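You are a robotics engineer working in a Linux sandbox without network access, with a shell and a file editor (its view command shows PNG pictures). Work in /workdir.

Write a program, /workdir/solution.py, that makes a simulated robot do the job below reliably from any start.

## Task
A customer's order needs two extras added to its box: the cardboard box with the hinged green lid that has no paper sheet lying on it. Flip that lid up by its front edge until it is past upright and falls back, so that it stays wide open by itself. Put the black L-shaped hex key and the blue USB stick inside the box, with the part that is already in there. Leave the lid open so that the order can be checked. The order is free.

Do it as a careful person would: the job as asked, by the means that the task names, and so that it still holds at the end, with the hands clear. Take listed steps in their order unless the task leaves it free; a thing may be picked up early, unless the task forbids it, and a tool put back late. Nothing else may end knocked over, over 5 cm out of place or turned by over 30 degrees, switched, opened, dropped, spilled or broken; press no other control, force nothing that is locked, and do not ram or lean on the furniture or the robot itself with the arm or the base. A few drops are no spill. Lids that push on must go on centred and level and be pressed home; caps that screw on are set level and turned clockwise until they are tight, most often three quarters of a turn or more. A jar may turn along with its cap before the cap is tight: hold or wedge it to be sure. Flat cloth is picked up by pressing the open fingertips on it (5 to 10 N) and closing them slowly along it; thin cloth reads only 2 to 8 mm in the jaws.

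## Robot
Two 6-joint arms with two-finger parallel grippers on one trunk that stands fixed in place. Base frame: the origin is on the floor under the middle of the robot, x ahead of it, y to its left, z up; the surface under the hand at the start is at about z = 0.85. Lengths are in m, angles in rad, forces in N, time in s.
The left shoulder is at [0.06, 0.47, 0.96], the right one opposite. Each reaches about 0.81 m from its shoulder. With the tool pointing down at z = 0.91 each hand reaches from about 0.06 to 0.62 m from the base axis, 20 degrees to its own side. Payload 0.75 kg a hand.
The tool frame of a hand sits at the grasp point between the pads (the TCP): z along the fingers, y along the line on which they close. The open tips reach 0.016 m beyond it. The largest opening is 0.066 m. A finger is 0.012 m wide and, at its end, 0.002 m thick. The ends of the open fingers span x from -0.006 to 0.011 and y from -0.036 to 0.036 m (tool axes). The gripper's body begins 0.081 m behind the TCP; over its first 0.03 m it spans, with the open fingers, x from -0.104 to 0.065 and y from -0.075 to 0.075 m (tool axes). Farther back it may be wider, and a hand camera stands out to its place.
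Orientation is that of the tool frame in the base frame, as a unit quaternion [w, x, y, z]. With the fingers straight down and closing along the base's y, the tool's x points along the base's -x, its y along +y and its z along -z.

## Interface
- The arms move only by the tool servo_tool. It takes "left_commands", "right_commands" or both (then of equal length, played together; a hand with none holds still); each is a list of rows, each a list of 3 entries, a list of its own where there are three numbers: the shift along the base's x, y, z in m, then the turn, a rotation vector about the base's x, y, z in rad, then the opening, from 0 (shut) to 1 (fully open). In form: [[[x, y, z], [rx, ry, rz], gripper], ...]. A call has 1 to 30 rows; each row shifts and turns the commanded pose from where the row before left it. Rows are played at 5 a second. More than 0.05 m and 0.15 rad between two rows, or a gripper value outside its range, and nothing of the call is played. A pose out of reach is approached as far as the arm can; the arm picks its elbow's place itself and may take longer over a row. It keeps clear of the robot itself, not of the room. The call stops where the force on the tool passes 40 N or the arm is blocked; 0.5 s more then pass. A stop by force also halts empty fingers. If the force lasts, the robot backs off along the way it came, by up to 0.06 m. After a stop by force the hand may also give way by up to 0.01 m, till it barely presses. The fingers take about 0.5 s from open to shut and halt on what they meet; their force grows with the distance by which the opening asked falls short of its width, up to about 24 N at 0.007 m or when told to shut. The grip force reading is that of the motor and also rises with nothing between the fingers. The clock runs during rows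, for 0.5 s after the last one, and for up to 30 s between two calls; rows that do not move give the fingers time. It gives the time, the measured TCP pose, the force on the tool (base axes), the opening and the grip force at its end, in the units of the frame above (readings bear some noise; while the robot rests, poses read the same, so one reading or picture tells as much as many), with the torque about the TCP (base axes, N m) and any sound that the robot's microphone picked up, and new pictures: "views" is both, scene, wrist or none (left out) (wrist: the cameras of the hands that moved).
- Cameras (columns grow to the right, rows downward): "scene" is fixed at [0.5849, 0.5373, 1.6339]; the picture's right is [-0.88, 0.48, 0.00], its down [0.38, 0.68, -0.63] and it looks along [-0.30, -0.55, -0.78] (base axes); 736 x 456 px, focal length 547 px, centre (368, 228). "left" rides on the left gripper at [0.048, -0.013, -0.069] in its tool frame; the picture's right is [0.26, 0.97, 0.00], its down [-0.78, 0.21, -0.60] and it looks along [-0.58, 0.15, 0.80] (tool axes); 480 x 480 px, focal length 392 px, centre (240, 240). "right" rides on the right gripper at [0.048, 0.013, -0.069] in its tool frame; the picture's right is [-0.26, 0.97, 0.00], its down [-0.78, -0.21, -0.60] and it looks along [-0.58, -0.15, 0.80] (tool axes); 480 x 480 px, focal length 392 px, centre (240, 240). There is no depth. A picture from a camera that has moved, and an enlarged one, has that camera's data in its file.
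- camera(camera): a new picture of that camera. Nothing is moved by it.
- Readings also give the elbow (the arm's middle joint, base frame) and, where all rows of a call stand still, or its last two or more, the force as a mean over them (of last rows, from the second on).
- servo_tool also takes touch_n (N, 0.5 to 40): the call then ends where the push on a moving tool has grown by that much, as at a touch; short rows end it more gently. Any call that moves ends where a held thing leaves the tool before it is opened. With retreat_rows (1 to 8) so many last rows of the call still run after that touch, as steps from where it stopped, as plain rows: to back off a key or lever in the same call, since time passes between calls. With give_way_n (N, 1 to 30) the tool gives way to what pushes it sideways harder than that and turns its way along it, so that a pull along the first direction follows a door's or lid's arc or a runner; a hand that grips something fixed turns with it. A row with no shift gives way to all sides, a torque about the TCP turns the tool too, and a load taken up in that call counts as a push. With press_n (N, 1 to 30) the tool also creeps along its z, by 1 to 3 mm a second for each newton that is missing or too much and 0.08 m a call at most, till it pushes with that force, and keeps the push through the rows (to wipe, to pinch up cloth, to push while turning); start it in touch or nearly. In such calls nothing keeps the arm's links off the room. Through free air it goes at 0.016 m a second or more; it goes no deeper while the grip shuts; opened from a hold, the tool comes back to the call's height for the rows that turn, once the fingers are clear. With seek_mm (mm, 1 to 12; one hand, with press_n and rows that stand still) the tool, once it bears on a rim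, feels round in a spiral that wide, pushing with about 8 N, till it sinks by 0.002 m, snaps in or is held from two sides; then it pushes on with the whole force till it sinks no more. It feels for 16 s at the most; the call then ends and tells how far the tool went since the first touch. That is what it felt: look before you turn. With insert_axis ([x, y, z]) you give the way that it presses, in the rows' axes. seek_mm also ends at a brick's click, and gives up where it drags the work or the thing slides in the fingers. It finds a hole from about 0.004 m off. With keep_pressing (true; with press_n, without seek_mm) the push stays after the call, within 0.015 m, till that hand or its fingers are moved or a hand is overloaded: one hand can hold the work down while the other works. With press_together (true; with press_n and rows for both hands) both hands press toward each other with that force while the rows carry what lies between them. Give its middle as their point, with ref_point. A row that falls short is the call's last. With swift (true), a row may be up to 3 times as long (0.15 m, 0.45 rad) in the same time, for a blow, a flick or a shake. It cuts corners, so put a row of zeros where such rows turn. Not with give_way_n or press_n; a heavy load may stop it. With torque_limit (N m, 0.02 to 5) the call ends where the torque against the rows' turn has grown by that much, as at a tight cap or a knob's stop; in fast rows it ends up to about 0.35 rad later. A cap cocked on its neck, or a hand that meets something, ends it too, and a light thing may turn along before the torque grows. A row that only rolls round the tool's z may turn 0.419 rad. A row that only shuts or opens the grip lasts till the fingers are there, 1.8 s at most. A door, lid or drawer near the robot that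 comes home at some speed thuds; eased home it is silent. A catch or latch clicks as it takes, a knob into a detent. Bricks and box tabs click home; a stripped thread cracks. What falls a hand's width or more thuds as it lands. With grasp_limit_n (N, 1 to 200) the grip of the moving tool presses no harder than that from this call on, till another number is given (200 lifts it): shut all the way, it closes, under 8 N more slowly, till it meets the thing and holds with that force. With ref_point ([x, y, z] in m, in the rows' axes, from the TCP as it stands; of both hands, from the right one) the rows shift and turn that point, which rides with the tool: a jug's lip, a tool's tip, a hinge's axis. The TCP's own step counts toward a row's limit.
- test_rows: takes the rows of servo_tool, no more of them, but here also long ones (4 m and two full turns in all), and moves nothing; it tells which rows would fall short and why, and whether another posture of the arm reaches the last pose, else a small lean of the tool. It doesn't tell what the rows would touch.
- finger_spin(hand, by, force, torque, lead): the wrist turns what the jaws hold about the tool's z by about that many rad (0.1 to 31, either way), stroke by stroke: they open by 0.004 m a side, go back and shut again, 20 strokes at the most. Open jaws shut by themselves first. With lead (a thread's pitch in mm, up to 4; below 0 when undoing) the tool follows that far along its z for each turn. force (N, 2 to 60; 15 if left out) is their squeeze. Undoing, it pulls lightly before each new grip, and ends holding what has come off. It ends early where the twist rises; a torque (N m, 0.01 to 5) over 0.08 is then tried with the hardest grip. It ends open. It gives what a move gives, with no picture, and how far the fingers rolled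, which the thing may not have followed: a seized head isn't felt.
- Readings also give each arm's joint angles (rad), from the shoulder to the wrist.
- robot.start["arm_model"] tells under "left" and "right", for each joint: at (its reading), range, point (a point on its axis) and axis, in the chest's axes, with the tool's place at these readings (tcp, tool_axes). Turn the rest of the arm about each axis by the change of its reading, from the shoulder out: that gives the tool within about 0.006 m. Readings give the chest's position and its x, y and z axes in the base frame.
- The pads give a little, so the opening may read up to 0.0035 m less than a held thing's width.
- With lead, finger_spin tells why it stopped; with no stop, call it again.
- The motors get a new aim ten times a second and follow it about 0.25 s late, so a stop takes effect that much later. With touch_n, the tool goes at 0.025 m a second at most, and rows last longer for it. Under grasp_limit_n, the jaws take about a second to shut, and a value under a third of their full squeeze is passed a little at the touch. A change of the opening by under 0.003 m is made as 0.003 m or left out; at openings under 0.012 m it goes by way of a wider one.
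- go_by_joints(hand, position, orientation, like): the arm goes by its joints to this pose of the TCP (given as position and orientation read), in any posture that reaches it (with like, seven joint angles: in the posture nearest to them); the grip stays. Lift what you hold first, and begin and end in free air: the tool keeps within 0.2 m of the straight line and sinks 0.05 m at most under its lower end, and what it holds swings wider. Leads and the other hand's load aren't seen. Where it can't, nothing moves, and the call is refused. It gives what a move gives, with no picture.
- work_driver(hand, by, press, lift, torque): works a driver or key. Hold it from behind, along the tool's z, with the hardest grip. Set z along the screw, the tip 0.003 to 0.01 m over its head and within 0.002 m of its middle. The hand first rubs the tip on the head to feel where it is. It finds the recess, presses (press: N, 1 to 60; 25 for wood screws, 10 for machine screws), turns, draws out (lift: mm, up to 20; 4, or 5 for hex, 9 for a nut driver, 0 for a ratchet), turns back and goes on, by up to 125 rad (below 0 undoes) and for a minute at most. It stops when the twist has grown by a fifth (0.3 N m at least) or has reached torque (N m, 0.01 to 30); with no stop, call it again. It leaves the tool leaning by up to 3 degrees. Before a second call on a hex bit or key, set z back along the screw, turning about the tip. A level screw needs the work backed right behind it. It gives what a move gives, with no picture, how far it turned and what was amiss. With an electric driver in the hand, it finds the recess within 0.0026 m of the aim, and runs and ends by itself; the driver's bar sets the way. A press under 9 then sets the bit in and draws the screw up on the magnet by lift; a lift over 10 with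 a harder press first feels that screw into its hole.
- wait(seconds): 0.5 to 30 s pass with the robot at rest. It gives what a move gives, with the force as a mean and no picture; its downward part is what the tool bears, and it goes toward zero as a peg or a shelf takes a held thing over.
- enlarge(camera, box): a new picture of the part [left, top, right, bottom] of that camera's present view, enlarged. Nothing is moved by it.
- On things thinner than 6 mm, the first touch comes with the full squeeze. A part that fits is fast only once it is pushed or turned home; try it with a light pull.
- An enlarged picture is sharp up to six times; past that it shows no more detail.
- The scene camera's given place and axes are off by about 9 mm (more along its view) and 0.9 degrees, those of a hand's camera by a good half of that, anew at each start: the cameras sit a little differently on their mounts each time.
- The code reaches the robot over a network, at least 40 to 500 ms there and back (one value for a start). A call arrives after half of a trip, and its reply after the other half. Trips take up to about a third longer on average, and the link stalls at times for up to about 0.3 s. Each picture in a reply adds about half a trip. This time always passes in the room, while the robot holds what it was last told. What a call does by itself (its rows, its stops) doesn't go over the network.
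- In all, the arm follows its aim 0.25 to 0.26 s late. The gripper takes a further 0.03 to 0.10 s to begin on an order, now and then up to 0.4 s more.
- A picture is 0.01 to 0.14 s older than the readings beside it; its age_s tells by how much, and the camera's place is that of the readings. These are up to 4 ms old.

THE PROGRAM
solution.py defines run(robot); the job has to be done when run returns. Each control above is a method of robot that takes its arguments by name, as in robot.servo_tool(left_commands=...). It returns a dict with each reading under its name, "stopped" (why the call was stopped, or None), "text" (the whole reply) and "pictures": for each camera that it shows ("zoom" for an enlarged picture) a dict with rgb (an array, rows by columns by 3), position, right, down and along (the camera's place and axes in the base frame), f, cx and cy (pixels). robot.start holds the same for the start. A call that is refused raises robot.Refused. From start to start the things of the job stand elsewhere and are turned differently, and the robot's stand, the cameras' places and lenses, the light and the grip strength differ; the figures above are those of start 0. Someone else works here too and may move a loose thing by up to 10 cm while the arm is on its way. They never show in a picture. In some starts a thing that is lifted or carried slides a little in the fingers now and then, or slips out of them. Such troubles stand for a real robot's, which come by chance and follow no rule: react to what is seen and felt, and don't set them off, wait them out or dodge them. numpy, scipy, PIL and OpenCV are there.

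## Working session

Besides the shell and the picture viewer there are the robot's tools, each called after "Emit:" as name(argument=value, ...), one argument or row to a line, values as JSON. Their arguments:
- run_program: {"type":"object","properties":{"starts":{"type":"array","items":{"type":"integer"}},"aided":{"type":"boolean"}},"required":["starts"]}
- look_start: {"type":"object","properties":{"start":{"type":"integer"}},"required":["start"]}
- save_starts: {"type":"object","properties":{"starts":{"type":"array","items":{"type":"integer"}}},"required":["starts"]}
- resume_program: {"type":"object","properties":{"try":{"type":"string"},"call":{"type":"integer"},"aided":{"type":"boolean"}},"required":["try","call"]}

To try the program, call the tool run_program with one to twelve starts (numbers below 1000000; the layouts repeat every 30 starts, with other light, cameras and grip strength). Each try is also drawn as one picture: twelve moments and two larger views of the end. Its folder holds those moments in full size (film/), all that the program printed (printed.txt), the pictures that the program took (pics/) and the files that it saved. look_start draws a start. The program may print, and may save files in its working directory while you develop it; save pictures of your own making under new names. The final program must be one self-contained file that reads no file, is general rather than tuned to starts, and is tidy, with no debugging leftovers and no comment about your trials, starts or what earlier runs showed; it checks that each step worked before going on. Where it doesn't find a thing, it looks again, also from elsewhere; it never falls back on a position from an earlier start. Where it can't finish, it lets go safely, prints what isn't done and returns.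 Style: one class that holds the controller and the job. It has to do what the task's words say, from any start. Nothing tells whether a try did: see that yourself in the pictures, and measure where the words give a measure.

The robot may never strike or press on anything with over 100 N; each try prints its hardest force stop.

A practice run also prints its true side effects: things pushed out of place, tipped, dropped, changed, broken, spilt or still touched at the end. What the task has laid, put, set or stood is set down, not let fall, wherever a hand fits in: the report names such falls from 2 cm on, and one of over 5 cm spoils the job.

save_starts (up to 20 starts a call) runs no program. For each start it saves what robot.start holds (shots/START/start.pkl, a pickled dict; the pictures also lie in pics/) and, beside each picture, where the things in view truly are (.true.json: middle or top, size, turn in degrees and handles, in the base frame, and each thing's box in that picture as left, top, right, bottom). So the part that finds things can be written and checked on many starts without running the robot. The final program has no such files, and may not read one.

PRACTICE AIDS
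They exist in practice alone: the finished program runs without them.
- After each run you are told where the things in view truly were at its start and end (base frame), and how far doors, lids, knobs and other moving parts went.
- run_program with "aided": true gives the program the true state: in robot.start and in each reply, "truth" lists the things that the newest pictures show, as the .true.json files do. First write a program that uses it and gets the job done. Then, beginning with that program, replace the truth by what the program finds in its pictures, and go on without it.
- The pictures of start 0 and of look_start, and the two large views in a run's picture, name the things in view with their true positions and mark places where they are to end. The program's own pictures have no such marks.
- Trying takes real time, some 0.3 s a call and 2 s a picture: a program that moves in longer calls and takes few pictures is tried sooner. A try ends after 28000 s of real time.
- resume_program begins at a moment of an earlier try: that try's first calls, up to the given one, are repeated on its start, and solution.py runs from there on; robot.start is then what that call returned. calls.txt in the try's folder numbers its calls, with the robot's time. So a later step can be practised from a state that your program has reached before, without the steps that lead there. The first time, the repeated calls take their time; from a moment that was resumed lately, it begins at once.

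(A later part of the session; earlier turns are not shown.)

```bash
cd /workdir; cat dev/p4.py; cat dev/mk.sh
```

```text
    # ------------------------------------------------------------------ getting about

    def move(self, hand, tcp, tool=None, **options):
        if not self.go(hand, tcp, tool, **options):
            raise RuntimeError(f"the {hand} arm was stopped on its way")

    def stretch(self, hand, tcp, tool):
        """By how much a pose lies beyond easy reach."""
        return np.linalg.norm(tcp - HAND * tool[:, 2] - self.arms[hand].shoulder) - REACH

    def reaching(self, hand, tcp, tool):
        """These tool axes, with the fingers leaning outward as far as it takes to reach the point."""
        axis = np.cross(tcp - self.arms[hand].shoulder, UP)
        for lean in np.radians(np.arange(0, 60, 2)):
            leaned = turn(lean * axis / np.linalg.norm(axis)) @ tool
            if self.stretch(hand, tcp, leaned) < 0:
                break
        return leaned

    def rise(self, hand, height):
        """Straight up, to at least this height above the table."""
        for _ in range(3):
            tcp, tool = self.pose(hand)
            if tcp[2] > TABLE + height - 0.012:
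                return
            tcp[2] = TABLE + height
            self.go(hand, tcp, self.reaching(hand, tcp, tool))

    def travel(self, hand, tcp, tool, **options):
        """Go to a pose with the empty hand, over everything on the table, and open it on the way."""
        if np.linalg.norm(tcp - self.pose(hand)[0]) > 0.04:
            self.rise(hand, 0.135)
        self.arms[hand].opening = 1.0
        self.move(hand, tcp, self.reaching(hand, tcp, tool), step=0.04, **options)
        if self.gap(hand) < FULL_GAP - 0.002:
            self.hold(hand, 3)

    def park(self, hand):
        """Out of the other hand's way and, once the box is known, looking at it."""
        side = SIDE[hand]
        if self.box is None:
            tcp, tool = np.array([0.25, 0.4 * side, TABLE + 0.25]), DOWN
        else:
            tcp, tool = self.box.at + [-0.05, 0.31 * side, 0.24], facing(-1.4 * side, 0.2)
        if np.linalg.norm(tcp - self.pose(hand)[0]) > 0.04:
            self.rise(hand, 0.19)
            self.travel(hand, tcp, tool)

    def nearer_hand(self, point, hand=None):
        """The hand that has the shorter way to a point; a hand that is at work stays, if it can."""
        return min(HANDS, key=lambda one: np.linalg.norm(point - self.arms[one].shoulder) - 0.06 * (one == hand))

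    def leads(self, thing):
        """Rough places of a thing: where it was last, then from the scene camera, then from the hands."""
        if self.last_seen.get(thing.name):
            yield self.last_seen[thing.name]
        for camera in ("scene",) + HANDS:
            for hand in HANDS:
                self.park(hand)
            yield from self.likely_places(self.look(camera), thing)
        for x, y, yaw in SURVEY:
            for hand in HANDS:
                self.park(OTHER[hand])
                self.travel(hand, np.array([x, y * SIDE[hand], TABLE + 0.25]), facing(yaw * SIDE[hand]))
                yield from self.likely_places(self.look(hand), thing)

    def likely_places(self, view, thing):
        """Where a view shows the thing, anywhere on the part of the table that the arms work on."""
        middle = 0.0 if self.box is None else self.box.at[1]
        places = [place for place in self.search(view, thing, (0.39, middle), (0.21, 0.47))[:2]
                  if place.score > thing.likely]
        if thing is SHUT_BOX:  # a sheet that lies on a lid hides its green
            places.sort(key=lambda place: -place.score * self.share_of_top(view, place, GREEN, 0.03))
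        return places

    def locate(self, thing, close_look):
        """Follow the leads until a close look shows the thing; None if none does."""
        tried = []
        for lead in self.leads(thing):
            if sum(np.linalg.norm(lead.at - point) < 0.04 for point in tried) < 2:
                tried.append(lead.at)
                place = close_look(lead)
                if place:
                    self.last_seen[thing.name] = place
                    return place
        return None

    # ------------------------------------------------------------------ the lid

    def lid_hand(self, box):
        hand = "left" if box.at[1] > -0.03 else "right"
        self.park(OTHER[hand])
        return hand

    def look_at_shut_box(self, lead):
        hand = self.lid_hand(lead)
        for offset in ([-0.07, 0, 0.19], [-0.1, 0.02, 0.21], [-0.04, -0.02, 0.22]):
            self.travel(hand, self.placed(lead, offset), facing(lead.yaw, 0.09))
            box = self.spot(self.look(hand), SHUT_BOX, lead)
            if box and not box.hidden and np.linalg.norm(box.at - lead.at) < 0.05:
                self.arms[hand].tilt = box.tilt
                return box
            lead = box or lead
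        return None

    def lid_tool(self, hand, box):
        """Tool axes that lean toward the box enough to reach all along the lid's way."""
        for pitch in np.radians([35, 42, 50, 58]):
            tool = facing(box.yaw, pitch)
            if self.stretch(hand, self.placed(box, [0.02, 0, BOX_Z + 0.11]), tool) < 0:
                break
        return tool

    def lift_lid(self, box, attempt):
        """Draw the fingertips up the front wall, so that they take the lid's front edge along."""
        hand = box.view.hand
        tool = self.lid_tool(hand, box)
        self.move(hand, self.placed(box, [-0.1, 0, 0.135]), tool, within=0.006)
        box = self.fit(self.look(hand), SHUT_BOX, box)
        if box.score < SHUT_BOX.sure:
            raise RuntimeError("the box is no longer where it was")
        self.move(hand, self.placed(box, [-0.092, 0, 0.085]), tool, within=0.006)
        close = self.fit(self.look(hand), SHUT_BOX, box)
        if close.score < 0.3:
            raise RuntimeError("the box is no longer where it was")
        if close.score > SHUT_BOX.sure and np.linalg.norm(close.at - box.at) < 0.012:
            box = close
        self.arms[hand].tilt = box.tilt
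        hook = turn(box.tilt) @ tool @ HOOK

        def hook_at(x, z):
            return self.placed(box, [x, 0, z]) - hook, tool

        # The box gives way a little, and keeps the lid's edge against the fingertips.
        bite, creep = 0.0065 + 0.001 * attempt, 0.012 + 0.001 * attempt
        self.move(hand, *hook_at(-BOX_X - 0.012, BOX_Z - 0.02), within=0.003)
        path = [hook_at(-BOX_X - 0.012 + t * (0.01 + bite), BOX_Z - 0.02 + 0.008 * t) for t in np.linspace(0.2, 1, 5)]
        path += [hook_at(BOX_X + bite + creep * angle - LID * np.cos(angle), BOX_Z + (LID - 0.002) * np.sin(angle))
                 for angle in np.radians(np.arange(-4, LIFT + 1, 2))]
        self.follow(hand, path)
        box.at = self.placed(box, [bite + 0.7 * creep, 0, 0])
        self.box = self.last_seen[OPEN_BOX.name] = self.last_seen[SHUT_BOX.name] = box
        edge = self.pose(hand)[0]
        self.move(hand, edge + about_z(box.yaw) @ [-0.018, 0, 0.01], tool)
        self.move(hand, edge + about_z(box.yaw) @ [-0.06, 0, 0.0], tool)

    def swing_lid(self, end):
        """Go in under the raised front edge and carry the lid over, until it lies back."""
        box, hand = self.box, self.box.view.hand
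        tool = self.lid_tool(hand, box)

        def tip_at(angle, radius):
            point = self.placed(box, [BOX_X - radius * np.cos(angle), 0, BOX_Z + radius * np.sin(angle)])
            axes = self.reaching(hand, point + 0.012 * UP, tool)
            return point - turn(self.arms[hand].tilt) @ axes @ HOOK, axes

        x, y, _ = self.local(box, self.pose(hand)[0])
        if x > -0.03 or abs(y) > 0.03:
            self.travel(hand, self.placed(box, [-0.12, 0, 0.19]), tool)
        self.move(hand, *tip_at(np.radians(18), 0.14))
        self.follow(hand, [tip_at(np.radians(20), 0.115), tip_at(np.radians(23), 0.1)]
                    + [tip_at(angle, 0.082) for angle in np.radians(np.arange(end, 29, -6)[::-1])])
        tcp, axes = self.pose(hand)
        tcp = tcp + about_z(box.yaw) @ [-0.04, 0, 0.075]
        self.move(hand, tcp, self.reaching(hand, tcp, axes))

    def look_into_box(self, hand, lead):
        """Look at the box from the hand's side; the place that this gives tells the lid's angle too."""
        self.park(OTHER[hand])
        side, found = SIDE[hand], None
        for x, y, z in ((0.005, 0.12, 0.19), (-0.015, 0.15, 0.22), (0.025, 0.11, 0.23), (-0.02, 0.2, 0.25)):
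            self.rise(hand, 0.19)
            self.travel(hand, lead.at * [1, 1, 0] + about_z(lead.yaw) @ [x, y * side, TABLE + z],
                        facing(lead.yaw - side * np.pi / 2))
            box = self.spot(self.look(hand), OPEN_BOX, lead)
            if box and not box.hidden and np.linalg.norm((box.at - lead.at)[:2]) < 0.045:
                found, self.arms[hand].tilt = box, box.tilt
                box.lid = self.lid_angle(box)
                if box.lid is not None:
                    break
            lead = box or lead
        return found

    def check_lid(self, hand):
        """Find the box anew with this hand and give the lid's angle: 0 if no open box shows, 90 if no lid does."""
        box = self.locate(OPEN_BOX, partial(self.look_into_box, hand))
        if box is None:
            return 0
        self.box = self.last_seen[SHUT_BOX.name] = box
        return 90 if box.lid is None else box.lid

    def open_box(self, hand):
        """See with this hand that the lid lies wide open, after opening it if it does not."""
        why = "the lid does not stay open"
        for attempt in range(TRIES):
            try:
                angle = 0 if self.box is None else self.check_lid(hand)
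                if angle >= WIDE_OPEN - 4 * attempt:
                    return
                shut = self.locate(SHUT_BOX, self.look_at_shut_box) if angle == 0 else None
                if shut:
                    self.lift_lid(shut, attempt)
                elif self.box is None:
                    why = f"the {SHUT_BOX.name} was not found"
                    break
                elif self.lid_hand(self.box) != self.box.view.hand:
                    self.check_lid(self.lid_hand(self.box))
                self.swing_lid(min(SWING + 2 * attempt, 164))
            except RuntimeError as setback:
                why = str(setback)
        raise RuntimeError(why)

    # ------------------------------------------------------------------ the extras

    def clearance(self, tcp, tool, gap):
        """How far the fingers and the gripper's body keep from the box and its open lid."""
        back = np.linspace(0, 0.09, 6)
        fingers = [[x, side * (gap / 2 + 0.002 + 0.3 * h), 0.016 - h]
                   for h in back for x in (0.01 + 0.2 * h, -0.3 * h) for side in (-1, 1)]
        body = [[x, y, -0.081] for x in np.linspace(-0.104, 0.065, 6) for y in np.linspace(-0.075, 0.075, 5)]
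        points = self.local(self.box, np.array(fingers + body) @ tool.T + tcp)
        blocks = (([-BOX_X, -BOX_Y, 0], [BOX_X, BOX_Y, BOX_Z]),
                  ([BOX_X, -BOX_Y, 0], [BOX_X + 0.085, BOX_Y, BOX_Z + 0.022]),
                  ([BOX_X + 0.085, -BOX_Y, 0], [BOX_X + LID, BOX_Y, BOX_Z + 0.045]))
        return min(np.maximum(low - points, points - high).max(axis=1).min() for low, high in blocks)

    def choose_grasp(self, hand, thing, place, attempt=0):
        """The most upright grasp that is in reach and clear of the box: how far along, the yaw, the axes."""
        options = []
        for along, flip in product(thing.grips, (0, np.pi)):
            point = self.placed(place, [along, 0, 0]) * [1, 1, 0] + TABLE * UP
            yaw = (place.yaw + flip + np.pi) % (2 * np.pi) - np.pi
            if not -2.35 < SIDE[hand] * yaw < 1.75:
                continue
            for pitch, roll in product((0, 0.14, -0.14, 0.28, -0.28, 0.45, -0.45, 0.62, -0.62),
                                       (0, 0.1, -0.1, 0.2, -0.2, 0.35, -0.35, 0.5, -0.5)):
                tool = about_z(yaw) @ turn([roll, -pitch, 0]) @ DOWN
                tcp = point - tool @ TIP
                cost = (abs(pitch) + 2 * abs(roll) + 0.05 * abs(yaw + 0.8 * SIDE[hand])
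                        + 15 * abs(along - thing.grips[attempt // 2 % 3])
                        + 60 * max(self.stretch(hand, tcp + 0.025 * UP, tool), 0))
                if cost < min([option[0] for option in options], default=np.inf):
                    cost += 40 * max(0.006 - self.clearance(tcp, tool, thing.opening), 0)
                    options.append((cost, along, yaw, tool))
        return min(options, key=lambda option: option[0])[1:]

    def look_at_extra(self, thing, hand, lead):
        hand = self.nearer_hand(lead.at, hand)
        self.park(OTHER[hand])
        place = None
        for height, back in ((0.135, 0.035), (0.2, 0.05), (0.135, 0.035)):
            yaw = self.choose_grasp(hand, thing, lead)[1]
            self.travel(hand, lead.at * [1, 1, 0] + about_z(yaw) @ [-back, 0, TABLE + height], facing(yaw))
            found = self.spot(self.look(hand), thing, lead)
            if found and not found.hidden and height < 0.15 and np.linalg.norm((found.at - lead.at)[:2]) < 0.04:
                return found
            if not found and not place and height > 0.15:
                break
            lead, place = found or lead, found or place
        return place

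    def holds(self, hand, thing):
        return thing.held[0] < self.gap(hand) < thing.held[1] and self.arms[hand].opening == 0

    def touch_down(self, hand, force=2):
        """Feel the way down until the hand, or what it holds, sinks no more."""
        for _ in range(10):
            height = self.pose(hand)[0][2]
            self.hold(hand, 6, press_n=force, insert_axis=[0, 0, -1])
            if height - self.pose(hand)[0][2] < 0.0012:
                break

    def pick(self, hand, thing, place, attempt):
        """Take the thing off the table; gives how it is held."""
        along, yaw, axes = self.choose_grasp(hand, thing, place, attempt)
        tool = turn(-self.arms[hand].tilt) @ axes
        lowest = -min((axes @ [x, side * thing.opening / 2, 0.016])[2] for x in (0, 0.01) for side in (-1, 1))

        def tips_at(height):
            return self.placed(place, [along, 0, 0]) - (axes @ TIP) * [1, 1, 0] + (lowest + height) * UP

        self.arms[hand].opening = thing.opening / FULL_GAP
        self.move(hand, tips_at(0.11), self.reaching(hand, tips_at(0.11), tool))
        for _ in range(3):
            self.move(hand, tips_at(0.028), tool, within=0.004, step=0.02)
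            before, place = place, self.between_fingers(self.look(hand), thing, place)
            if place is None:
                raise RuntimeError(f"the {thing.name} is no longer where it was")
            if abs(self.local(before, place.at)[1]) < 0.006:
                break
        self.move(hand, tips_at(0.014), tool, within=0.003, step=0.007)
        self.move(hand, tips_at(0.003), tool, step=0.006)
        self.touch_down(hand, 2 + attempt // 2)
        if not self.hold(hand, 4, gap=0):
            self.hold(hand, 4)
        tcp, tool = self.pose(hand)
        if not self.holds(hand, thing):
            raise RuntimeError(f"the fingers missed the {thing.name}")
        return SimpleNamespace(tcp=tcp, tool=tool, place=place)

    def choose_berth(self, hand, thing, grasp):
        """The pose that lays the thing on the part in the box, along the box's length."""
        place, options = grasp.place, []
        middle = (place.edges.min(axis=(0, 1)) + place.edges.max(axis=(0, 1))) / 2
        berth = self.placed(self.box, [thing.berth[0], SIDE[hand] * thing.berth[1], 0])
        for heading in (np.pi / 2, -np.pi / 2):
            spin = about_z(self.box.yaw + heading - place.yaw)
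            yaw = self.lean_and_yaw(spin @ grasp.tool)[2]
            if -2.35 < SIDE[hand] * yaw < 2.1:
                origin = berth - about_z(self.box.yaw + heading) @ [-0.5 * middle[0], middle[1], 0]
                tcp = np.r_[(origin + spin @ (grasp.tcp - place.at))[:2], grasp.tcp[2] + PART_TOP]
                tool = self.reaching(hand, tcp + 0.01 * UP, spin @ grasp.tool)
                lean = np.linalg.norm(angle_axis(tool @ (spin @ grasp.tool).T))
                options.append((lean + 0.05 * abs(yaw - self.lean_and_yaw(grasp.tool)[2]), lean, tcp, tool, spin))
        _, lean, tcp, tool, spin = min(options, key=lambda option: option[0])
        droop = np.sin(lean) * np.abs(place.edges[..., 0]).max()
        return tcp + (spin @ grasp.tool - tool) @ TIP + droop * UP, tool

    def carry(self, hand, thing, tcp, tool, **options):
        moved = self.go(hand, tcp, self.reaching(hand, tcp, tool), **options)
        if not self.holds(hand, thing):
            raise RuntimeError(f"the {thing.name} slipped out of the fingers")
        if not moved:
            raise RuntimeError(f"the {hand} arm was stopped on its way")

    def watch_box(self, hand):
        """The box as the other hand sees it from where it waits, or None."""
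        return self.spot(self.look(OTHER[hand]), OPEN_BOX, self.box, 0.15)

    def put_in_box(self, hand, thing, grasp, watched):
        """Carry the thing low over the table and the side wall, and lay it down; watched is the box as it stood."""
        berth, tool = self.choose_berth(hand, thing, grasp)
        beside = self.placed(self.box, [0.02, np.sign(self.local(self.box, grasp.tcp)[1]) * (BOX_Y + 0.09), 0])
        height = berth[2] + BOX_Z - PART_TOP + 0.015
        self.carry(hand, thing, grasp.tcp + 0.012 * UP, grasp.tool, step=0.006)
        self.carry(hand, thing, np.r_[beside[:2], grasp.tcp[2] + 0.03], tool)
        self.carry(hand, thing, np.r_[beside[:2], height], tool, within=0.005, step=0.015)
        self.carry(hand, thing, np.r_[berth[:2], height], tool)
        now = watched and self.watch_box(hand)
        if now and np.linalg.norm((now.at - watched.at)[:2]) > 0.02:
            raise RuntimeError("the box is no longer where it was")
        self.carry(hand, thing, np.r_[berth[:2], height], tool, within=0.005)
        self.carry(hand, thing, berth + 0.006 * UP, tool, step=0.01)
        self.touch_down(hand)
        if self.pose(hand)[0][2] > berth[2] + 0.016:
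            raise RuntimeError(f"the {thing.name} did not go down into the box")
        self.let_go(hand)

    def put_back(self, hand, grasp):
        """Lay a thing that is still held where it was taken."""
        self.rise(hand, 0.135)
        for height in (0.12, 0.012):
            tcp = grasp.tcp + height * UP
            self.go(hand, tcp, self.reaching(hand, tcp, grasp.tool), step=0.02)
        self.touch_down(hand)

    def let_go(self, hand):
        self.hold(hand, 3, gap=self.gap(hand) + 0.011)
        tcp, tool = self.pose(hand)
        self.go(hand, tcp + 0.03 * UP, self.reaching(hand, tcp + 0.03 * UP, tool), step=0.01)
        self.rise(hand, 0.135)

    def fetch(self, thing, place, attempt, watched):
        """One try at taking the thing to the box. It ends with the hand empty and raised."""
        hand, grasp = place.view.hand, None
        try:
            grasp = self.pick(hand, thing, place, attempt)
            self.lifted.add(thing.name)
            self.put_in_box(hand, thing, grasp, watched)
        except RuntimeError:
            if grasp and self.holds(hand, thing):
                self.put_back(hand, grasp)
            elif grasp:
                place.at = np.r_[self.pose(hand)[0][:2], TABLE]
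            self.let_go(hand)
            raise

    def shows_inside(self, thing):
        """Whether the latest look into the box shows the thing in it."""
        box = self.box
        if thing is STICK:
            return self.share_of_top(box.view, box, BLUE, 0.2) > 0.0065
        places = self.search(changed(box.view, tilt=box.tilt), KEY_ARM, box.at, (0.037, 0.016), box.at[2] + PART_TOP)
        return bool(places) and places[0].score > KEY_ARM.likely

    def pack(self, thing):
        """Put the thing into the box, and see it there."""
        why = f"the {thing.name} does not show in the box"
        lead = self.last_seen[thing.name] = next(self.leads(thing), None)
        hand = self.nearer_hand((lead or self.box).at)
        for attempt in count():
            self.open_box(hand)
            if thing.name in self.lifted and self.shows_inside(thing):
                return
            if attempt == TRIES:
                raise RuntimeError(why)
            try:
                watched = self.watch_box(hand)
                place = self.locate(thing, partial(self.look_at_extra, thing, hand))
                if place is None:
                    break
                if np.all(np.abs(self.local(self.box, place.at)[:2]) < (BOX_X, BOX_Y)):
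                    return
                if place.view.hand == hand:
                    self.fetch(thing, place, attempt, watched)
                hand = place.view.hand
            except RuntimeError as setback:
                why = str(setback)
        raise RuntimeError(f"the {thing.name} shows neither on the table nor in the box")

    # ------------------------------------------------------------------ the job

    @staticmethod
    def carry_out(name, step, *arguments):
        """Do a step, and say so if it has to be given up."""
        try:
            step(*arguments)
        except RuntimeError as trouble:
            print(f"Not done: {name}: {trouble}.")
            return False
        return True

    def run(self):
        for hand in HANDS:
            self.look(hand)
        if self.carry_out("opening the lid", self.open_box, "left"):
            for thing in (KEY, STICK):
                self.carry_out(f"putting the {thing.name} into the box", self.pack, thing)
        else:
            print(f"Not done: putting the {KEY.name} and the {STICK.name} into the box.")
        for hand in HANDS:
            self.carry_out(f"taking the {hand} hand away", self.park, hand)


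def run(robot):
    Job(robot).run()
cd /workdir/dev; cat p1.py p2.py p3.py p4.py > final.py
if [ "$1" = final ]; then cp final.py ../solution.py; else cat final.py rec.py dbg.py > ../solution.py; fi
python -c "exec(open('/workdir/solution.py').read())"
```

```bash
cd /workdir; bash dev/mk.sh; cat dev/dbg.py | head -80; cat dev/sum.py; ls runs | tail -5
```

```text
# ---- development only
_JobBase = Job
class Job(_JobBase):
    LOG = []
    def say(s, *a):
        s.LOG.append(f"[{len(s.robot.log)-1} {s.state['clock']:.0f}s] " + ' '.join(str(x) for x in a))
    def tr(s):
        T = s.robot.truth; o = ''
        if 'large stock box' in T: o += f" box{np.round(np.array(T['large stock box']['centre'][:2])*1e3)} lid {T['large stock box lid']['now']}"
        for n in ('hex key', 'usb stick'):
            if n in T: o += f" {n[:3]}{np.round(np.array(T[n]['centre'])*1e3)}t{T[n].get('tilt')}"
        return o
def _fmt(x):
    if isinstance(x, SimpleNamespace):
        if hasattr(x, 'name'): return x.name
        if hasattr(x, 'image'): return 'view'
        if hasattr(x, 'at'): return f"<{x.at*1e3} yaw {np.degrees(x.yaw):.0f} tilt {np.degrees(x.tilt[:2])} s {x.score:.2f} h {getattr(x,'hidden','-')}>"
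        return 'ns'
    if isinstance(x, np.ndarray): return str(x*1e3) if x.ndim == 1 else 'R' + str(np.degrees(Job.lean_and_yaw(x)))
    if isinstance(x, (tuple, list)): return '(' + ', '.join(_fmt(y) for y in x) + ')'
    if callable(x): return ''
    if isinstance(x, float): return f'{x:.3f}'
    return str(x)
def _wrap(name):
    f = getattr(_JobBase, name)
    def g(s, *a, **k):
        if name in _ENTER: s.say('>', name, _fmt(a))
        try: r = f(s, *a, **k)
        except RuntimeError as e: s.say('!', name, e, s.tr()); raise
        extra = ''
        if name in ('touch_down', 'let_go', 'hold', 'carry', 'pick'):
            h = a[0]; extra = f"tcp {s.pose(h)[0]*1e3} gap {s.gap(h)*1e3:.1f} F {np.array(s.state[h+'_ft_force'])}"
        if name == 'play':
            if not r: s.say('STOP', s.state['stopped'], np.array(s.state[a[0]+'_ft_force']))
            return r
        if name == 'fit' and s.quiet: return r
        s.say(name, _fmt(a) if name not in _ENTER else '', '->', _fmt(r), extra, s.tr() if name in _ENTER else '')
        return r
    setattr(Job, name, g)
Job.quiet = False
_ENTER = ('lift_lid', 'swing_lid', 'pick', 'put_in_box', 'pack', 'open_box', 'locate', 'put_back')
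for _n in _ENTER + ('fit', 'spot', 'lid_angle', 'likely_places', 'choose_grasp', 'choose_berth', 'touch_down', 'let_go', 'hold', 'carry', 'play', 'shows_inside', 'watch_box', 'share_of_top', 'between_fingers'):
    if hasattr(_JobBase, _n): _wrap(_n)
def run(robot):
    np.set_printoptions(precision=1, suppress=True, linewidth=200)
    rb = Recorder(robot)
    try: Job(rb).run()
    finally:
        rb.save(); open('dbg.txt', 'w').write('\n'.join(Job.LOG) + '\n')
"""digest of runs: setbacks, heights, scores"""
import sys,re,glob
for d in sorted(sum([glob.glob('/workdir/runs/'+a+'*') for a in sys.argv[1:]],[]),key=lambda d:(d.split('/')[-1][:3],int(d.split('start')[-1]))):
    try: T=open(d+'/dbg.txt').read().split('\n')
    except Exception: continue
    ev=[]
    for l in T:
        m=re.match(r'\[(\d+) \d+s\] (.*)',l)
        if not m: continue
        i,t=m.groups()
        if t.startswith('! ') and not t.startswith('! put_in_box the hex key slipped') and not t.startswith('! put_in_box the USB stick slipped'): ev.append(i+':'+t[2:].split('  box')[0].replace('is no longer where it was','moved').replace('the ',''))
        elif t.startswith('STOP'): ev.append(i+':STOP '+('left tool' if 'left the tool' in t else t[16:70]))
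        elif t.startswith('spot') and 'None' in t: ev.append(i+':nospot '+t.split(',')[1].strip()[:5])
        elif t.startswith('lid_angle') and not re.search(r'-> 1[5-8]\d',t): ev.append(i+':lid '+t.split('->')[-1].strip())
        elif t.startswith('> put_back'): ev.append(i+':put_back')
    ins=[l.split('->')[-1].strip()[0] for l in T if 'shows_inside' in l]
    sh=[float(l.split('->')[-1]) for l in T if 'share_of_top' in l and ', 2, ' in l]
    print(d.split('/')[-1],''.join(ins),sh,'|','; '.join(ev),open(d+'/printed.txt').read()[:300] if glob.glob(d+'/printed.txt') else '')
018_start29
018_start39
018_start46
018_start52
018_start55
```

Emit:
run_program(
  starts=[82,65,69,76,62,71,60,87],
  aided=true,
)

```text
start 82: the program ran to its end; ended at 141 s after 92 calls; force stops 0; side effects: none; picture: runs/019_start82/film.png
truly, at the start (base frame, m): large stock box lid middle [0.356, 0.1, 0.91], turned to -0.0 degrees (shut 0.0, open 165.0); hex key middle [0.338, 0.298, 0.852], turned -129.0 degrees; usb stick middle [0.312, -0.05, 0.854], turned -55.0 degrees; lid middle [0.54, -0.46, 1.06], turned -70.0 degrees; large stock box middle [0.36, 0.1, 0.88], turned -90.0 degrees; water bottle middle [0.54, -0.46, 0.956], turned -70.0 degrees; demo flyer middle [0.385, 0.52, 0.85], its own corners [[0.3, 0.423, 0.85], [0.448, 0.408, 0.85], [0.47, 0.617, 0.85], [0.322, 0.632, 0.85]], 100% lying open; pen middle [0.59, 0.27, 0.855], turned -10.0 degrees; kitchen scale tare button middle [0.527, 0.071, 0.869], slid to -0.0 (shut 0.0, open 0.002); grey laptop right key middle [0.625, 0.423, 0.873], slid to -0.0 (shut 0.0, open 0.002); grey laptop down key middle [0.625, 0.441, 0.873], slid to -0.0 (shut 0.0, open 0.002); index card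 middle [0.53, -0.32, 0.851], turned -85.0 degrees; kitchen scale middle [0.61, 0.13, 0.859], turned -87.0 degrees; grey laptop up key middle [0.624, 0.459, 0.873], slid to -0.0 (shut 0.0, open 0.002); grey laptop end key middle [0.642, 0.423, 0.873], slid to -0.0 (shut 0.0, open 0.002); grey laptop left key middle [0.624, 0.477, 0.873], slid to -0.0 (shut 0.0, open 0.002)
truly, at the end (base frame, m): large stock box lid middle [0.485, 0.094, 0.929], turned to 165.0 degrees (shut 0.0, open 165.0); hex key middle [0.38, 0.104, 0.89], turned -87.0 degrees; large stock box top [0.373, 0.094, 0.852], turned -90.0 degrees; usb stick middle [0.346, 0.076, 0.892], turned -91.0 degrees; demo flyer middle [0.385, 0.52, 0.85], its own corners [[0.3, 0.423, 0.85], [0.448, 0.408, 0.85], [0.47, 0.617, 0.85], [0.322, 0.632, 0.85]], 100% lying open; lid middle [0.54, -0.46, 1.06], turned -70.0 degrees; index card middle [0.53, -0.32, 0.851], turned -85.0 degrees; rubber stamp middle [0.53, -0.04, 0.889], turned -82.0 degrees; ink pad middle [0.59, -0.14, 0.858], turned -94.0 degrees; water bottle middle [0.54, -0.46, 0.956], turned -70.0 degrees; large guide block middle [0.373, 0.094, 0.87], turned -88.0 degrees; large stock box middle [0.373, 0.094, 0.88], turned -90.0 degrees; grey laptop right key middle [0.625, 0.423, 0.873], slid to -0.0 (shut 0.0, open 0.002); pen middle [0.59, 0.27, 0.855], turned -10.0 degrees; grey laptop end key middle [0.642, 0.423, 0.873], slid to -0.0 (shut 0.0, open 0.002); grey laptop shift key middle [0.642, 0.457, 0.873], slid to -0.0 (shut 0.0, open 0.002)
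truly, parts that move: large stock box lid turns from 0 (shut) to 165 (open) degrees: -0 at the start, -0 to 165 on the way, 165 at the end; kitchen scale tare button slides from 0 (shut) to 2 (open) mm: -0 at the start, -0 to -0 on the way, -0 at the end; grey laptop right key slides from 0 (shut) to 2 (open) mm: -0 at the start, -0 to -0 on the way, -0 at the end; grey laptop down key slides from 0 (shut) to 2 (open) mm: -0 at the start, -0 to -0 on the way, -0 at the end; grey laptop up key slides from 0 (shut) to 2 (open) mm: -0 at the start, -0 to -0 on the way, -0 at the end; grey laptop end key slides from 0 (shut) to 2 (open) mm: -0 at the start, -0 to -0 on the way, -0 at the end; grey laptop left key slides from 0 (shut) to 2 (open) mm: -0 at the start, -0 to -0 on the way, -0 at the end; grey laptop shift key slides from 0 (shut) to 2 (open) mm: -0 at the start, -0 to -0 on the way, -0 at the end

start 65: the program ran to its end; ended at 154 s after 97 calls; force stops 0; side effects: none; picture: runs/019_start65/film.png
truly, at the start (base frame, m): large stock box lid middle [0.356, 0.1, 0.91], turned to -0.0 degrees (shut 0.0, open 165.0); hex key middle [0.322, 0.272, 0.852], turned 56.0 degrees; usb stick middle [0.306, -0.173, 0.854], turned 173.0 degrees; large stock box middle [0.36, 0.1, 0.88], turned -90.0 degrees; rubber stamp middle [0.53, -0.04, 0.889], turned -82.0 degrees; kitchen scale tare button middle [0.527, 0.07, 0.869], slid to -0.0 (shut 0.0, open 0.002); ink pad middle [0.59, -0.14, 0.858], turned -94.0 degrees; pen middle [0.59, 0.27, 0.855], turned -10.0 degrees; demo flyer middle [0.385, 0.52, 0.85], its own corners [[0.301, 0.423, 0.85], [0.448, 0.408, 0.85], [0.47, 0.617, 0.85], [0.323, 0.632, 0.85]], 100% lying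 open; kitchen scale middle [0.61, 0.13, 0.859], turned -87.0 degrees
truly, at the end (base frame, m): large stock box lid middle [0.48, 0.1, 0.928], turned to 165.0 degrees (shut 0.0, open 165.0); hex key middle [0.385, 0.082, 0.89], turned 88.0 degrees; large stock box top [0.368, 0.099, 0.852], turned -90.0 degrees; usb stick middle [0.35, 0.098, 0.892], turned 90.0 degrees; demo flyer middle [0.385, 0.52, 0.85], its own corners [[0.301, 0.423, 0.85], [0.448, 0.408, 0.85], [0.47, 0.617, 0.85], [0.323, 0.632, 0.85]], 100% lying open; lid middle [0.54, -0.46, 1.06], turned -70.0 degrees; index card middle [0.53, -0.32, 0.851], turned -85.0 degrees; rubber stamp middle [0.53, -0.04, 0.889], turned -82.0 degrees; ink pad middle [0.59, -0.14, 0.858], turned -94.0 degrees; water bottle middle [0.54, -0.46, 0.956], turned -70.0 degrees; grey laptop right key middle [0.625, 0.423, 0.873], slid to -0.0 (shut 0.0, open 0.002); large guide block middle [0.368, 0.099, 0.87], turned -88.0 degrees; large stock box middle [0.368, 0.099, 0.88], turned -90.0 degrees; pen middle [0.59, 0.27, 0.855], turned -10.0 degrees; grey laptop shift key middle [0.642, 0.457, 0.873], slid to -0.0 (shut 0.0, open 0.002); kitchen scale tare button middle [0.527, 0.07, 0.869], slid to -0.0 (shut 0.0, open 0.002)
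truly, parts that move: large stock box lid turns from 0 (shut) to 165 (open) degrees: -0 at the start, -0 to 165 on the way, 165 at the end; kitchen scale tare button slides from 0 (shut) to 2 (open) mm: -0 at the start, -0 to -0 on the way, -0 at the end; grey laptop right key slides from 0 (shut) to 2 (open) mm: -0 at the start, -0 to -0 on the way, -0 at the end; grey laptop down key slides from 0 (shut) to 2 (open) mm: -0 at the start, -0 to -0 on the way, -0 at the end; grey laptop up key slides from 0 (shut) to 2 (open) mm: -0 at the start, -0 to -0 on the way, -0 at the end; grey laptop left key slides from 0 (shut) to 2 (open) mm: -0 at the start, -0 to -0 on the way, -0 at the end; grey laptop ctrl key slides from 0 (shut) to 2 (open) mm: -0 at the start, -0 to -0 on the way, -0 at the end; grey laptop alt key slides from 0 (shut) to 2 (open) mm: -0 at the start, -0 to -0 on the way, -0 at the end

start 69: the program ran to its end; ended at 162 s after 89 calls; force stops 0; side effects: none; picture: runs/019_start69/film.png
truly, at the start (base frame, m): large stock box lid middle [0.306, 0.1, 0.91], turned to -0.0 degrees (shut 0.0, open 165.0); hex key middle [0.31, 0.37, 0.852], turned -12.0 degrees; usb stick middle [0.356, -0.181, 0.854], turned -32.0 degrees; large stock box middle [0.31, 0.1, 0.88], turned -90.0 degrees; rubber stamp middle [0.48, -0.04, 0.889], turned -82.0 degrees; kitchen scale tare button middle [0.477, 0.07, 0.869], slid to -0.0 (shut 0.0, open 0.002); ink pad middle [0.54, -0.14, 0.858], turned -94.0 degrees; pen middle [0.54, 0.27, 0.855], turned -10.0 degrees; kitchen scale middle [0.56, 0.13, 0.859], turned -87.0 degrees; index card middle [0.48, -0.32, 0.851], turned -85.0 degrees; demo flyer middle [0.335, 0.52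, 0.85], its own corners [[0.251, 0.423, 0.85], [0.398, 0.408, 0.85], [0.42, 0.617, 0.85], [0.273, 0.632, 0.85]], 100% lying open
truly, at the end (base frame, m): large stock box lid middle [0.439, 0.091, 0.929], turned to 165.0 degrees (shut 0.0, open 165.0); hex key middle [0.334, 0.104, 0.89], turned -94.0 degrees; large stock box top [0.327, 0.099, 0.852], turned -94.0 degrees; usb stick middle [0.303, 0.083, 0.892], turned -94.0 degrees; demo flyer middle [0.335, 0.52, 0.85], its own corners [[0.251, 0.423, 0.85], [0.398, 0.408, 0.85], [0.42, 0.617, 0.85], [0.273, 0.632, 0.85]], 100% lying open; index card middle [0.48, -0.32, 0.851], turned -85.0 degrees; rubber stamp middle [0.48, -0.04, 0.889], turned -82.0 degrees; ink pad middle [0.54, -0.14, 0.858], turned -94.0 degrees; water bottle middle [0.49, -0.46, 0.956], turned -70.0 degrees; grey laptop right key middle [0.575, 0.423, 0.873], slid to -0.0 (shut 0.0, open 0.002); pen middle [0.54, 0.27, 0.855], turned -10.0 degrees; large guide block middle [0.327, 0.099, 0.87], turned -92.0 degrees; large stock box middle [0.327, 0.099, 0.88], turned -94.0 degrees; grey laptop end key middle [0.593, 0.423, 0.873], slid to -0.0 (shut 0.0, open 0.002); grey laptop shift key middle [0.592, 0.457, 0.873], slid to -0.0 (shut 0.0, open 0.002); grey laptop pgdn key middle [0.61, 0.423, 0.873], slid to -0.0 (shut 0.0, open 0.002)
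truly, parts that move: large stock box lid turns from 0 (shut) to 165 (open) degrees: -0 at the start, -0 to 165 on the way, 165 at the end; kitchen scale tare button slides from 0 (shut) to 2 (open) mm: -0 at the start, -0 to -0 on the way, -0 at the end; grey laptop right key slides from 0 (shut) to 2 (open) mm: -0 at the start, -0 to -0 on the way, -0 at the end; grey laptop down key slides from 0 (shut) to 2 (open) mm: -0 at the start, -0 to -0 on the way, -0 at the end; grey laptop up key slides from 0 (shut) to 2 (open) mm: -0 at the start, -0 to -0 on the way, -0 at the end; grey laptop left key slides from 0 (shut) to 2 (open) mm: -0 at the start, -0 to -0 on the way, -0 at the end; grey laptop end key slides from 0 (shut) to 2 (open) mm: -0 at the start, -0 to -0 on the way, -0 at the end; grey laptop shift key slides from 0 (shut) to 2 (open) mm: -0 at the start, -0 to -0 on the way, -0 at the end

start 76: the program ran to its end; ended at 165 s after 90 calls; force stops 0; side effects: none; picture: runs/019_start76/film.png
truly, at the start (base frame, m): large stock box lid middle [0.356, 0.1, 0.91], turned to -0.0 degrees (shut 0.0, open 165.0); hex key middle [0.294, 0.326, 0.852], turned -104.0 degrees; usb stick middle [0.325, -0.202, 0.854], turned -9.0 degrees; large stock box middle [0.36, 0.1, 0.88], turned -90.0 degrees; rubber stamp middle [0.53, -0.04, 0.889], turned -82.0 degrees; kitchen scale tare button middle [0.527, 0.07, 0.869], slid to -0.0 (shut 0.0, open 0.002); ink pad middle [0.59, -0.14, 0.858], turned -94.0 degrees; pen middle [0.59, 0.27, 0.855], turned -10.0 degrees; demo flyer middle [0.385, 0.52, 0.85], its own corners [[0.301, 0.423, 0.85], [0.448, 0.408, 0.85], [0.47, 0.617, 0.85], [0.323, 0.632, 0.85]], 100% lying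 open; kitchen scale middle [0.61, 0.13, 0.859], turned -87.0 degrees; index card middle [0.53, -0.32, 0.851], turned -85.0 degrees
truly, at the end (base frame, m): large stock box lid middle [0.48, 0.095, 0.928], turned to 165.0 degrees (shut 0.0, open 165.0); hex key middle [0.384, 0.106, 0.889], turned -89.0 degrees; large stock box top [0.367, 0.097, 0.852], turned -91.0 degrees; usb stick middle [0.341, 0.079, 0.892], turned -90.0 degrees; demo flyer middle [0.385, 0.52, 0.85], its own corners [[0.301, 0.423, 0.85], [0.448, 0.408, 0.85], [0.47, 0.617, 0.85], [0.323, 0.632, 0.85]], 100% lying open; lid middle [0.54, -0.46, 1.06], turned -70.0 degrees; index card middle [0.53, -0.32, 0.851], turned -85.0 degrees; rubber stamp middle [0.53, -0.04, 0.889], turned -82.0 degrees; ink pad middle [0.59, -0.14, 0.858], turned -94.0 degrees; water bottle middle [0.54, -0.46, 0.956], turned -70.0 degrees; large stock box middle [0.367, 0.097, 0.88], turned -91.0 degrees; large guide block middle [0.368, 0.097, 0.87], turned -88.0 degrees; grey laptop right key middle [0.625, 0.423, 0.873], slid to -0.0 (shut 0.0, open 0.002); pen middle [0.59, 0.27, 0.855], turned -10.0 degrees; grey laptop end key middle [0.643, 0.423, 0.873], slid to -0.0 (shut 0.0, open 0.002); grey laptop shift key middle [0.642, 0.457, 0.873], slid to -0.0 (shut 0.0, open 0.002)
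truly, parts that move: large stock box lid turns from 0 (shut) to 165 (open) degrees: -0 at the start, -0 to 165 on the way, 165 at the end; kitchen scale tare button slides from 0 (shut) to 2 (open) mm: -0 at the start, -0 to -0 on the way, -0 at the end; grey laptop right key slides from 0 (shut) to 2 (open) mm: -0 at the start, -0 to -0 on the way, -0 at the end; grey laptop down key slides from 0 (shut) to 2 (open) mm: -0 at the start, -0 to -0 on the way, -0 at the end; grey laptop up key slides from 0 (shut) to 2 (open) mm: -0 at the start, -0 to -0 on the way, -0 at the end; grey laptop left key slides from 0 (shut) to 2 (open) mm: -0 at the start, -0 to -0 on the way, -0 at the end; grey laptop end key slides from 0 (shut) to 2 (open) mm: -0 at the start, -0 to -0 on the way, -0 at the end; grey laptop shift key slides from 0 (shut) to 2 (open) mm: -0 at the start, -0 to -0 on the way, -0 at the end

start 62: the program ran to its end; ended at 134 s after 84 calls; force stops 0; side effects: none; picture: runs/019_start62/film.png
truly, at the start (base frame, m): large stock box lid middle [0.306, 0.05, 0.91], turned to -0.0 degrees (shut 0.0, open 165.0); hex key middle [0.35, 0.205, 0.852], turned 14.0 degrees; usb stick middle [0.273, -0.176, 0.854], turned -82.0 degrees; large stock box middle [0.31, 0.05, 0.88], turned -90.0 degrees; rubber stamp middle [0.48, -0.09, 0.889], turned -82.0 degrees; kitchen scale tare button middle [0.477, 0.02, 0.869], slid to -0.0 (shut 0.0, open 0.002); ink pad middle [0.54, -0.19, 0.858], turned -94.0 degrees; pen middle [0.54, 0.22, 0.855], turned -10.0 degrees; kitchen scale middle [0.56, 0.08, 0.859], turned -87.0 degrees; demo flyer middle [0.335, 0.47, 0.85], its own corners [[0.251, 0.373, 0.85], [0.398, 0.358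, 0.85], [0.42, 0.567, 0.85], [0.272, 0.582, 0.85]], 100% lying open; index card middle [0.48, -0.37, 0.851], turned -85.0 degrees
truly, at the end (base frame, m): large stock box lid middle [0.435, 0.045, 0.928], turned to 165.0 degrees (shut 0.0, open 165.0); hex key middle [0.333, 0.035, 0.89], turned 89.0 degrees; large stock box top [0.323, 0.048, 0.852], turned -91.0 degrees; usb stick middle [0.297, 0.032, 0.892], turned -91.0 degrees; demo flyer middle [0.335, 0.47, 0.85], its own corners [[0.251, 0.373, 0.85], [0.398, 0.358, 0.85], [0.42, 0.567, 0.85], [0.272, 0.582, 0.85]], 100% lying open; index card middle [0.48, -0.37, 0.851], turned -85.0 degrees; rubber stamp middle [0.48, -0.09, 0.889], turned -82.0 degrees; ink pad middle [0.54, -0.19, 0.858], turned -94.0 degrees; water bottle middle [0.49, -0.51, 0.956], turned -70.0 degrees; grey laptop right key middle [0.575, 0.373, 0.873], slid to -0.0 (shut 0.0, open 0.002); grey laptop down key middle [0.575, 0.391, 0.873], slid to -0.0 (shut 0.0, open 0.002); grey laptop up key middle [0.574, 0.409, 0.873], slid to -0.0 (shut 0.0, open 0.002); grey laptop left key middle [0.574, 0.426, 0.873], slid to -0.0 (shut 0.0, open 0.002); pen middle [0.54, 0.22, 0.855], turned -10.0 degrees; large guide block middle [0.323, 0.048, 0.87], turned -90.0 degrees; large stock box middle [0.323, 0.048, 0.88], turned -91.0 degrees
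truly, parts that move: large stock box lid turns from 0 (shut) to 165 (open) degrees: -0 at the start, -0 to 165 on the way, 165 at the end; kitchen scale tare button slides from 0 (shut) to 2 (open) mm: -0 at the start, -0 to -0 on the way, -0 at the end; grey laptop up key slides from 0 (shut) to 2 (open) mm: -0 at the start, -0 to -0 on the way, -0 at the end; grey laptop down key slides from 0 (shut) to 2 (open) mm: -0 at the start, -0 to -0 on the way, -0 at the end; grey laptop left key slides from 0 (shut) to 2 (open) mm: -0 at the start, -0 to -0 on the way, -0 at the end; grey laptop right key slides from 0 (shut) to 2 (open) mm: -0 at the start, -0 to -0 on the way, -0 at the end; grey laptop ctrl key slides from 0 (shut) to 2 (open) mm: -0 at the start, -0 to -0 on the way, -0 at the end; grey laptop alt key slides from 0 (shut) to 2 (open) mm: -0 at the start, -0 to -0 on the way, -0 at the end

start 71: the program ran to its end; ended at 156 s after 101 calls; force stops 0; side effects: none; picture: runs/019_start71/film.png
truly, at the start (base frame, m): large stock box lid middle [0.356, 0.05, 0.91], turned to -0.0 degrees (shut 0.0, open 165.0); hex key middle [0.41, 0.275, 0.852], turned 161.0 degrees; usb stick middle [0.368, -0.281, 0.854], turned -26.0 degrees; large stock box middle [0.36, 0.05, 0.88], turned -90.0 degrees; rubber stamp middle [0.53, -0.09, 0.889], turned -82.0 degrees; kitchen scale tare button middle [0.527, 0.021, 0.869], slid to -0.0 (shut 0.0, open 0.002); pen middle [0.59, 0.22, 0.855], turned -10.0 degrees; demo flyer middle [0.385, 0.47, 0.85], its own corners [[0.3, 0.373, 0.85], [0.448, 0.358, 0.85], [0.47, 0.567, 0.85], [0.322, 0.582, 0.85]], 100% lying open; kitchen scale middle [0.61, 0.08, 0.859], turned -87.0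 degrees; ink pad middle [0.59, -0.19, 0.858], turned -94.0 degrees; grey laptop right key middle [0.625, 0.373, 0.873], slid to -0.0 (shut 0.0, open 0.002)
truly, at the end (base frame, m): large stock box lid middle [0.478, 0.048, 0.929], turned to 165.0 degrees (shut 0.0, open 165.0); hex key middle [0.381, 0.065, 0.89], turned -92.0 degrees; large stock box top [0.366, 0.049, 0.852], turned -91.0 degrees; usb stick middle [0.339, 0.03, 0.892], turned -90.0 degrees; demo flyer middle [0.385, 0.47, 0.85], its own corners [[0.3, 0.373, 0.85], [0.448, 0.358, 0.85], [0.47, 0.567, 0.85], [0.322, 0.582, 0.85]], 100% lying open; lid middle [0.54, -0.51, 1.06], turned -70.0 degrees; index card middle [0.53, -0.37, 0.851], turned -85.0 degrees; rubber stamp middle [0.53, -0.09, 0.889], turned -82.0 degrees; ink pad middle [0.59, -0.19, 0.858], turned -94.0 degrees; water bottle middle [0.54, -0.51, 0.956], turned -70.0 degrees; grey laptop right key middle [0.625, 0.373, 0.873], slid to -0.0 (shut 0.0, open 0.002); large stock box middle [0.366, 0.049, 0.88], turned -91.0 degrees; large guide block middle [0.365, 0.05, 0.87], turned -88.0 degrees; pen middle [0.59, 0.22, 0.855], turned -10.0 degrees; grey laptop end key middle [0.642, 0.373, 0.873], slid to -0.0 (shut 0.0, open 0.002); grey laptop shift key middle [0.642, 0.407, 0.873], slid to -0.0 (shut 0.0, open 0.002)
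truly, parts that move: large stock box lid turns from 0 (shut) to 165 (open) degrees: -0 at the start, -0 to 165 on the way, 165 at the end; kitchen scale tare button slides from 0 (shut) to 2 (open) mm: -0 at the start, -0 to -0 on the way, -0 at the end; grey laptop right key slides from 0 (shut) to 2 (open) mm: -0 at the start, -0 to -0 on the way, -0 at the end; grey laptop up key slides from 0 (shut) to 2 (open) mm: -0 at the start, -0 to -0 on the way, -0 at the end; grey laptop down key slides from 0 (shut) to 2 (open) mm: -0 at the start, -0 to -0 on the way, -0 at the end; grey laptop left key slides from 0 (shut) to 2 (open) mm: -0 at the start, -0 to -0 on the way, -0 at the end; grey laptop ctrl key slides from 0 (shut) to 2 (open) mm: -0 at the start, -0 to -0 on the way, -0 at the end; grey laptop end key slides from 0 (shut) to 2 (open) mm: -0 at the start, -0 to -0 on the way, -0 at the end

start 60: the program ran to its end; ended at 126 s after 84 calls; force stops 0; side effects: none; picture: runs/019_start60/film.png
truly, at the start (base frame, m): large stock box lid middle [0.356, 0.1, 0.91], turned to -0.0 degrees (shut 0.0, open 165.0); hex key middle [0.373, 0.324, 0.852], turned 160.0 degrees; usb stick middle [0.463, -0.057, 0.854], turned -12.0 degrees; lid middle [0.54, -0.46, 1.06], turned -70.0 degrees; large stock box middle [0.36, 0.1, 0.88], turned -90.0 degrees; water bottle middle [0.54, -0.46, 0.956], turned -70.0 degrees; pen middle [0.59, 0.27, 0.855], turned -10.0 degrees; demo flyer middle [0.385, 0.52, 0.85], its own corners [[0.3, 0.423, 0.85], [0.448, 0.408, 0.85], [0.47, 0.617, 0.85], [0.322, 0.632, 0.85]], 100% lying open; kitchen scale tare button middle [0.527, 0.071, 0.869], slid to -0.0 (shut 0.0, open 0.002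); grey laptop right key middle [0.625, 0.423, 0.873], slid to -0.0 (shut 0.0, open 0.002); grey laptop down key middle [0.625, 0.441, 0.873], slid to -0.0 (shut 0.0, open 0.002); kitchen scale middle [0.61, 0.13, 0.859], turned -87.0 degrees; grey laptop end key middle [0.642, 0.423, 0.873], slid to -0.0 (shut 0.0, open 0.002); grey laptop up key middle [0.624, 0.459, 0.873], slid to -0.0 (shut 0.0, open 0.002); grey laptop left key middle [0.624, 0.477, 0.873], slid to -0.0 (shut 0.0, open 0.002); grey laptop shift key middle [0.642, 0.457, 0.873], slid to -0.0 (shut 0.0, open 0.002)
truly, at the end (base frame, m): large stock box lid middle [0.48, 0.099, 0.928], turned to 165.0 degrees (shut 0.0, open 165.0); hex key middle [0.382, 0.082, 0.89], turned 89.0 degrees; usb stick middle [0.341, 0.098, 0.892], turned 95.0 degrees; demo flyer middle [0.385, 0.52, 0.85], its own corners [[0.3, 0.423, 0.85], [0.448, 0.408, 0.85], [0.47, 0.617, 0.85], [0.322, 0.632, 0.85]], 100% lying open; index card middle [0.53, -0.32, 0.851], turned -85.0 degrees; rubber stamp middle [0.53, -0.04, 0.889], turned -82.0 degrees; ink pad middle [0.59, -0.14, 0.858], turned -94.0 degrees; water bottle middle [0.54, -0.46, 0.956], turned -70.0 degrees; grey laptop down key middle [0.625, 0.441, 0.873], slid to -0.0 (shut 0.0, open 0.002); large stock box middle [0.367, 0.098, 0.88], turned -89.0 degrees; pen middle [0.59, 0.27, 0.855], turned -10.0 degrees; large guide block middle [0.369, 0.097, 0.87], turned -87.0 degrees; grey laptop end key middle [0.642, 0.423, 0.873], slid to -0.0 (shut 0.0, open 0.002); grey laptop shift key middle [0.642, 0.457, 0.873], slid to -0.0 (shut 0.0, open 0.002); grey laptop enter key middle [0.66, 0.452, 0.873], slid to -0.0 (shut 0.0, open 0.002); grey laptop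 space key middle [0.623, 0.572, 0.873], slid to -0.0 (shut 0.0, open 0.002)
truly, parts that move: large stock box lid turns from 0 (shut) to 165 (open) degrees: -0 at the start, -0 to 165 on the way, 165 at the end; kitchen scale tare button slides from 0 (shut) to 2 (open) mm: -0 at the start, -0 to -0 on the way, -0 at the end; grey laptop right key slides from 0 (shut) to 2 (open) mm: -0 at the start, -0 to -0 on the way, -0 at the end; grey laptop down key slides from 0 (shut) to 2 (open) mm: -0 at the start, -0 to -0 on the way, -0 at the end; grey laptop end key slides from 0 (shut) to 2 (open) mm: -0 at the start, -0 to -0 on the way, -0 at the end; grey laptop up key slides from 0 (shut) to 2 (open) mm: -0 at the start, -0 to -0 on the way, -0 at the end; grey laptop left key slides from 0 (shut) to 2 (open) mm: -0 at the start, -0 to -0 on the way, -0 at the end; grey laptop shift key slides from 0 (shut) to 2 (open) mm: -0 at the start, -0 to -0 on the way, -0 at the end

start 87: the program ran to its end; ended at 149 s after 105 calls; force stops 0; side effects: none; picture: runs/019_start87/film.png
truly, at the start (base frame, m): large stock box lid middle [0.356, 0.05, 0.91], turned to -0.0 degrees (shut 0.0, open 165.0); hex key middle [0.339, 0.249, 0.852], turned -120.0 degrees; usb stick middle [0.433, -0.19, 0.854], turned 39.0 degrees; large stock box middle [0.36, 0.05, 0.88], turned -90.0 degrees; rubber stamp middle [0.53, -0.09, 0.889], turned -82.0 degrees; kitchen scale tare button middle [0.527, 0.02, 0.869], slid to -0.0 (shut 0.0, open 0.002); ink pad middle [0.59, -0.19, 0.858], turned -94.0 degrees; pen middle [0.59, 0.22, 0.855], turned -10.0 degrees; kitchen scale middle [0.61, 0.08, 0.859], turned -87.0 degrees
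truly, at the end (base frame, m): large stock box lid middle [0.478, 0.048, 0.929], turned to 164.9 degrees (shut 0.0, open 165.0); hex key middle [0.38, 0.065, 0.89], turned -92.0 degrees; large stock box top [0.365, 0.047, 0.852], turned -90.0 degrees; usb stick middle [0.335, 0.027, 0.892], turned -87.0 degrees; demo flyer middle [0.385, 0.47, 0.85], its own corners [[0.301, 0.373, 0.85], [0.448, 0.358, 0.85], [0.47, 0.567, 0.85], [0.322, 0.582, 0.85]], 100% lying open; index card middle [0.53, -0.37, 0.851], turned -85.0 degrees; rubber stamp middle [0.53, -0.09, 0.889], turned -82.0 degrees; ink pad middle [0.59, -0.19, 0.858], turned -94.0 degrees; water bottle middle [0.54, -0.51, 0.956], turned -70.0 degrees; large stock box middle [0.365, 0.047, 0.88], turned -90.0 degrees; large guide block middle [0.364, 0.048, 0.87], turned -88.0 degrees; grey laptop right key middle [0.625, 0.373, 0.873], slid to -0.0 (shut 0.0, open 0.002); grey laptop down key middle [0.625, 0.391, 0.873], slid to -0.0 (shut 0.0, open 0.002); grey laptop up key middle [0.624, 0.409, 0.873], slid to -0.0 (shut 0.0, open 0.002); grey laptop left key middle [0.624, 0.426, 0.873], slid to -0.0 (shut 0.0, open 0.002); pen middle [0.59, 0.22, 0.855], turned -10.0 degrees
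truly, parts that move: large stock box lid turns from 0 (shut) to 165 (open) degrees: -0 at the start, -0 to 165 on the way, 164.9 at the end; kitchen scale tare button slides from 0 (shut) to 2 (open) mm: -0 at the start, -0 to -0 on the way, -0 at the end; grey laptop up key slides from 0 (shut) to 2 (open) mm: -0 at the start, -0 to -0 on the way, -0 at the end; grey laptop down key slides from 0 (shut) to 2 (open) mm: -0 at the start, -0 to -0 on the way, -0 at the end; grey laptop left key slides from 0 (shut) to 2 (open) mm: -0 at the start, -0 to -0 on the way, -0 at the end; grey laptop right key slides from 0 (shut) to 2 (open) mm: -0 at the start, -0 to -0 on the way, -0 at the end; grey laptop ctrl key slides from 0 (shut) to 2 (open) mm: -0 at the start, -0 to -0 on the way, -0 at the end; grey laptop alt key slides from 0 (shut) to 2 (open) mm: -0 at the start, -0 to -0 on the way, -0 at the end
```

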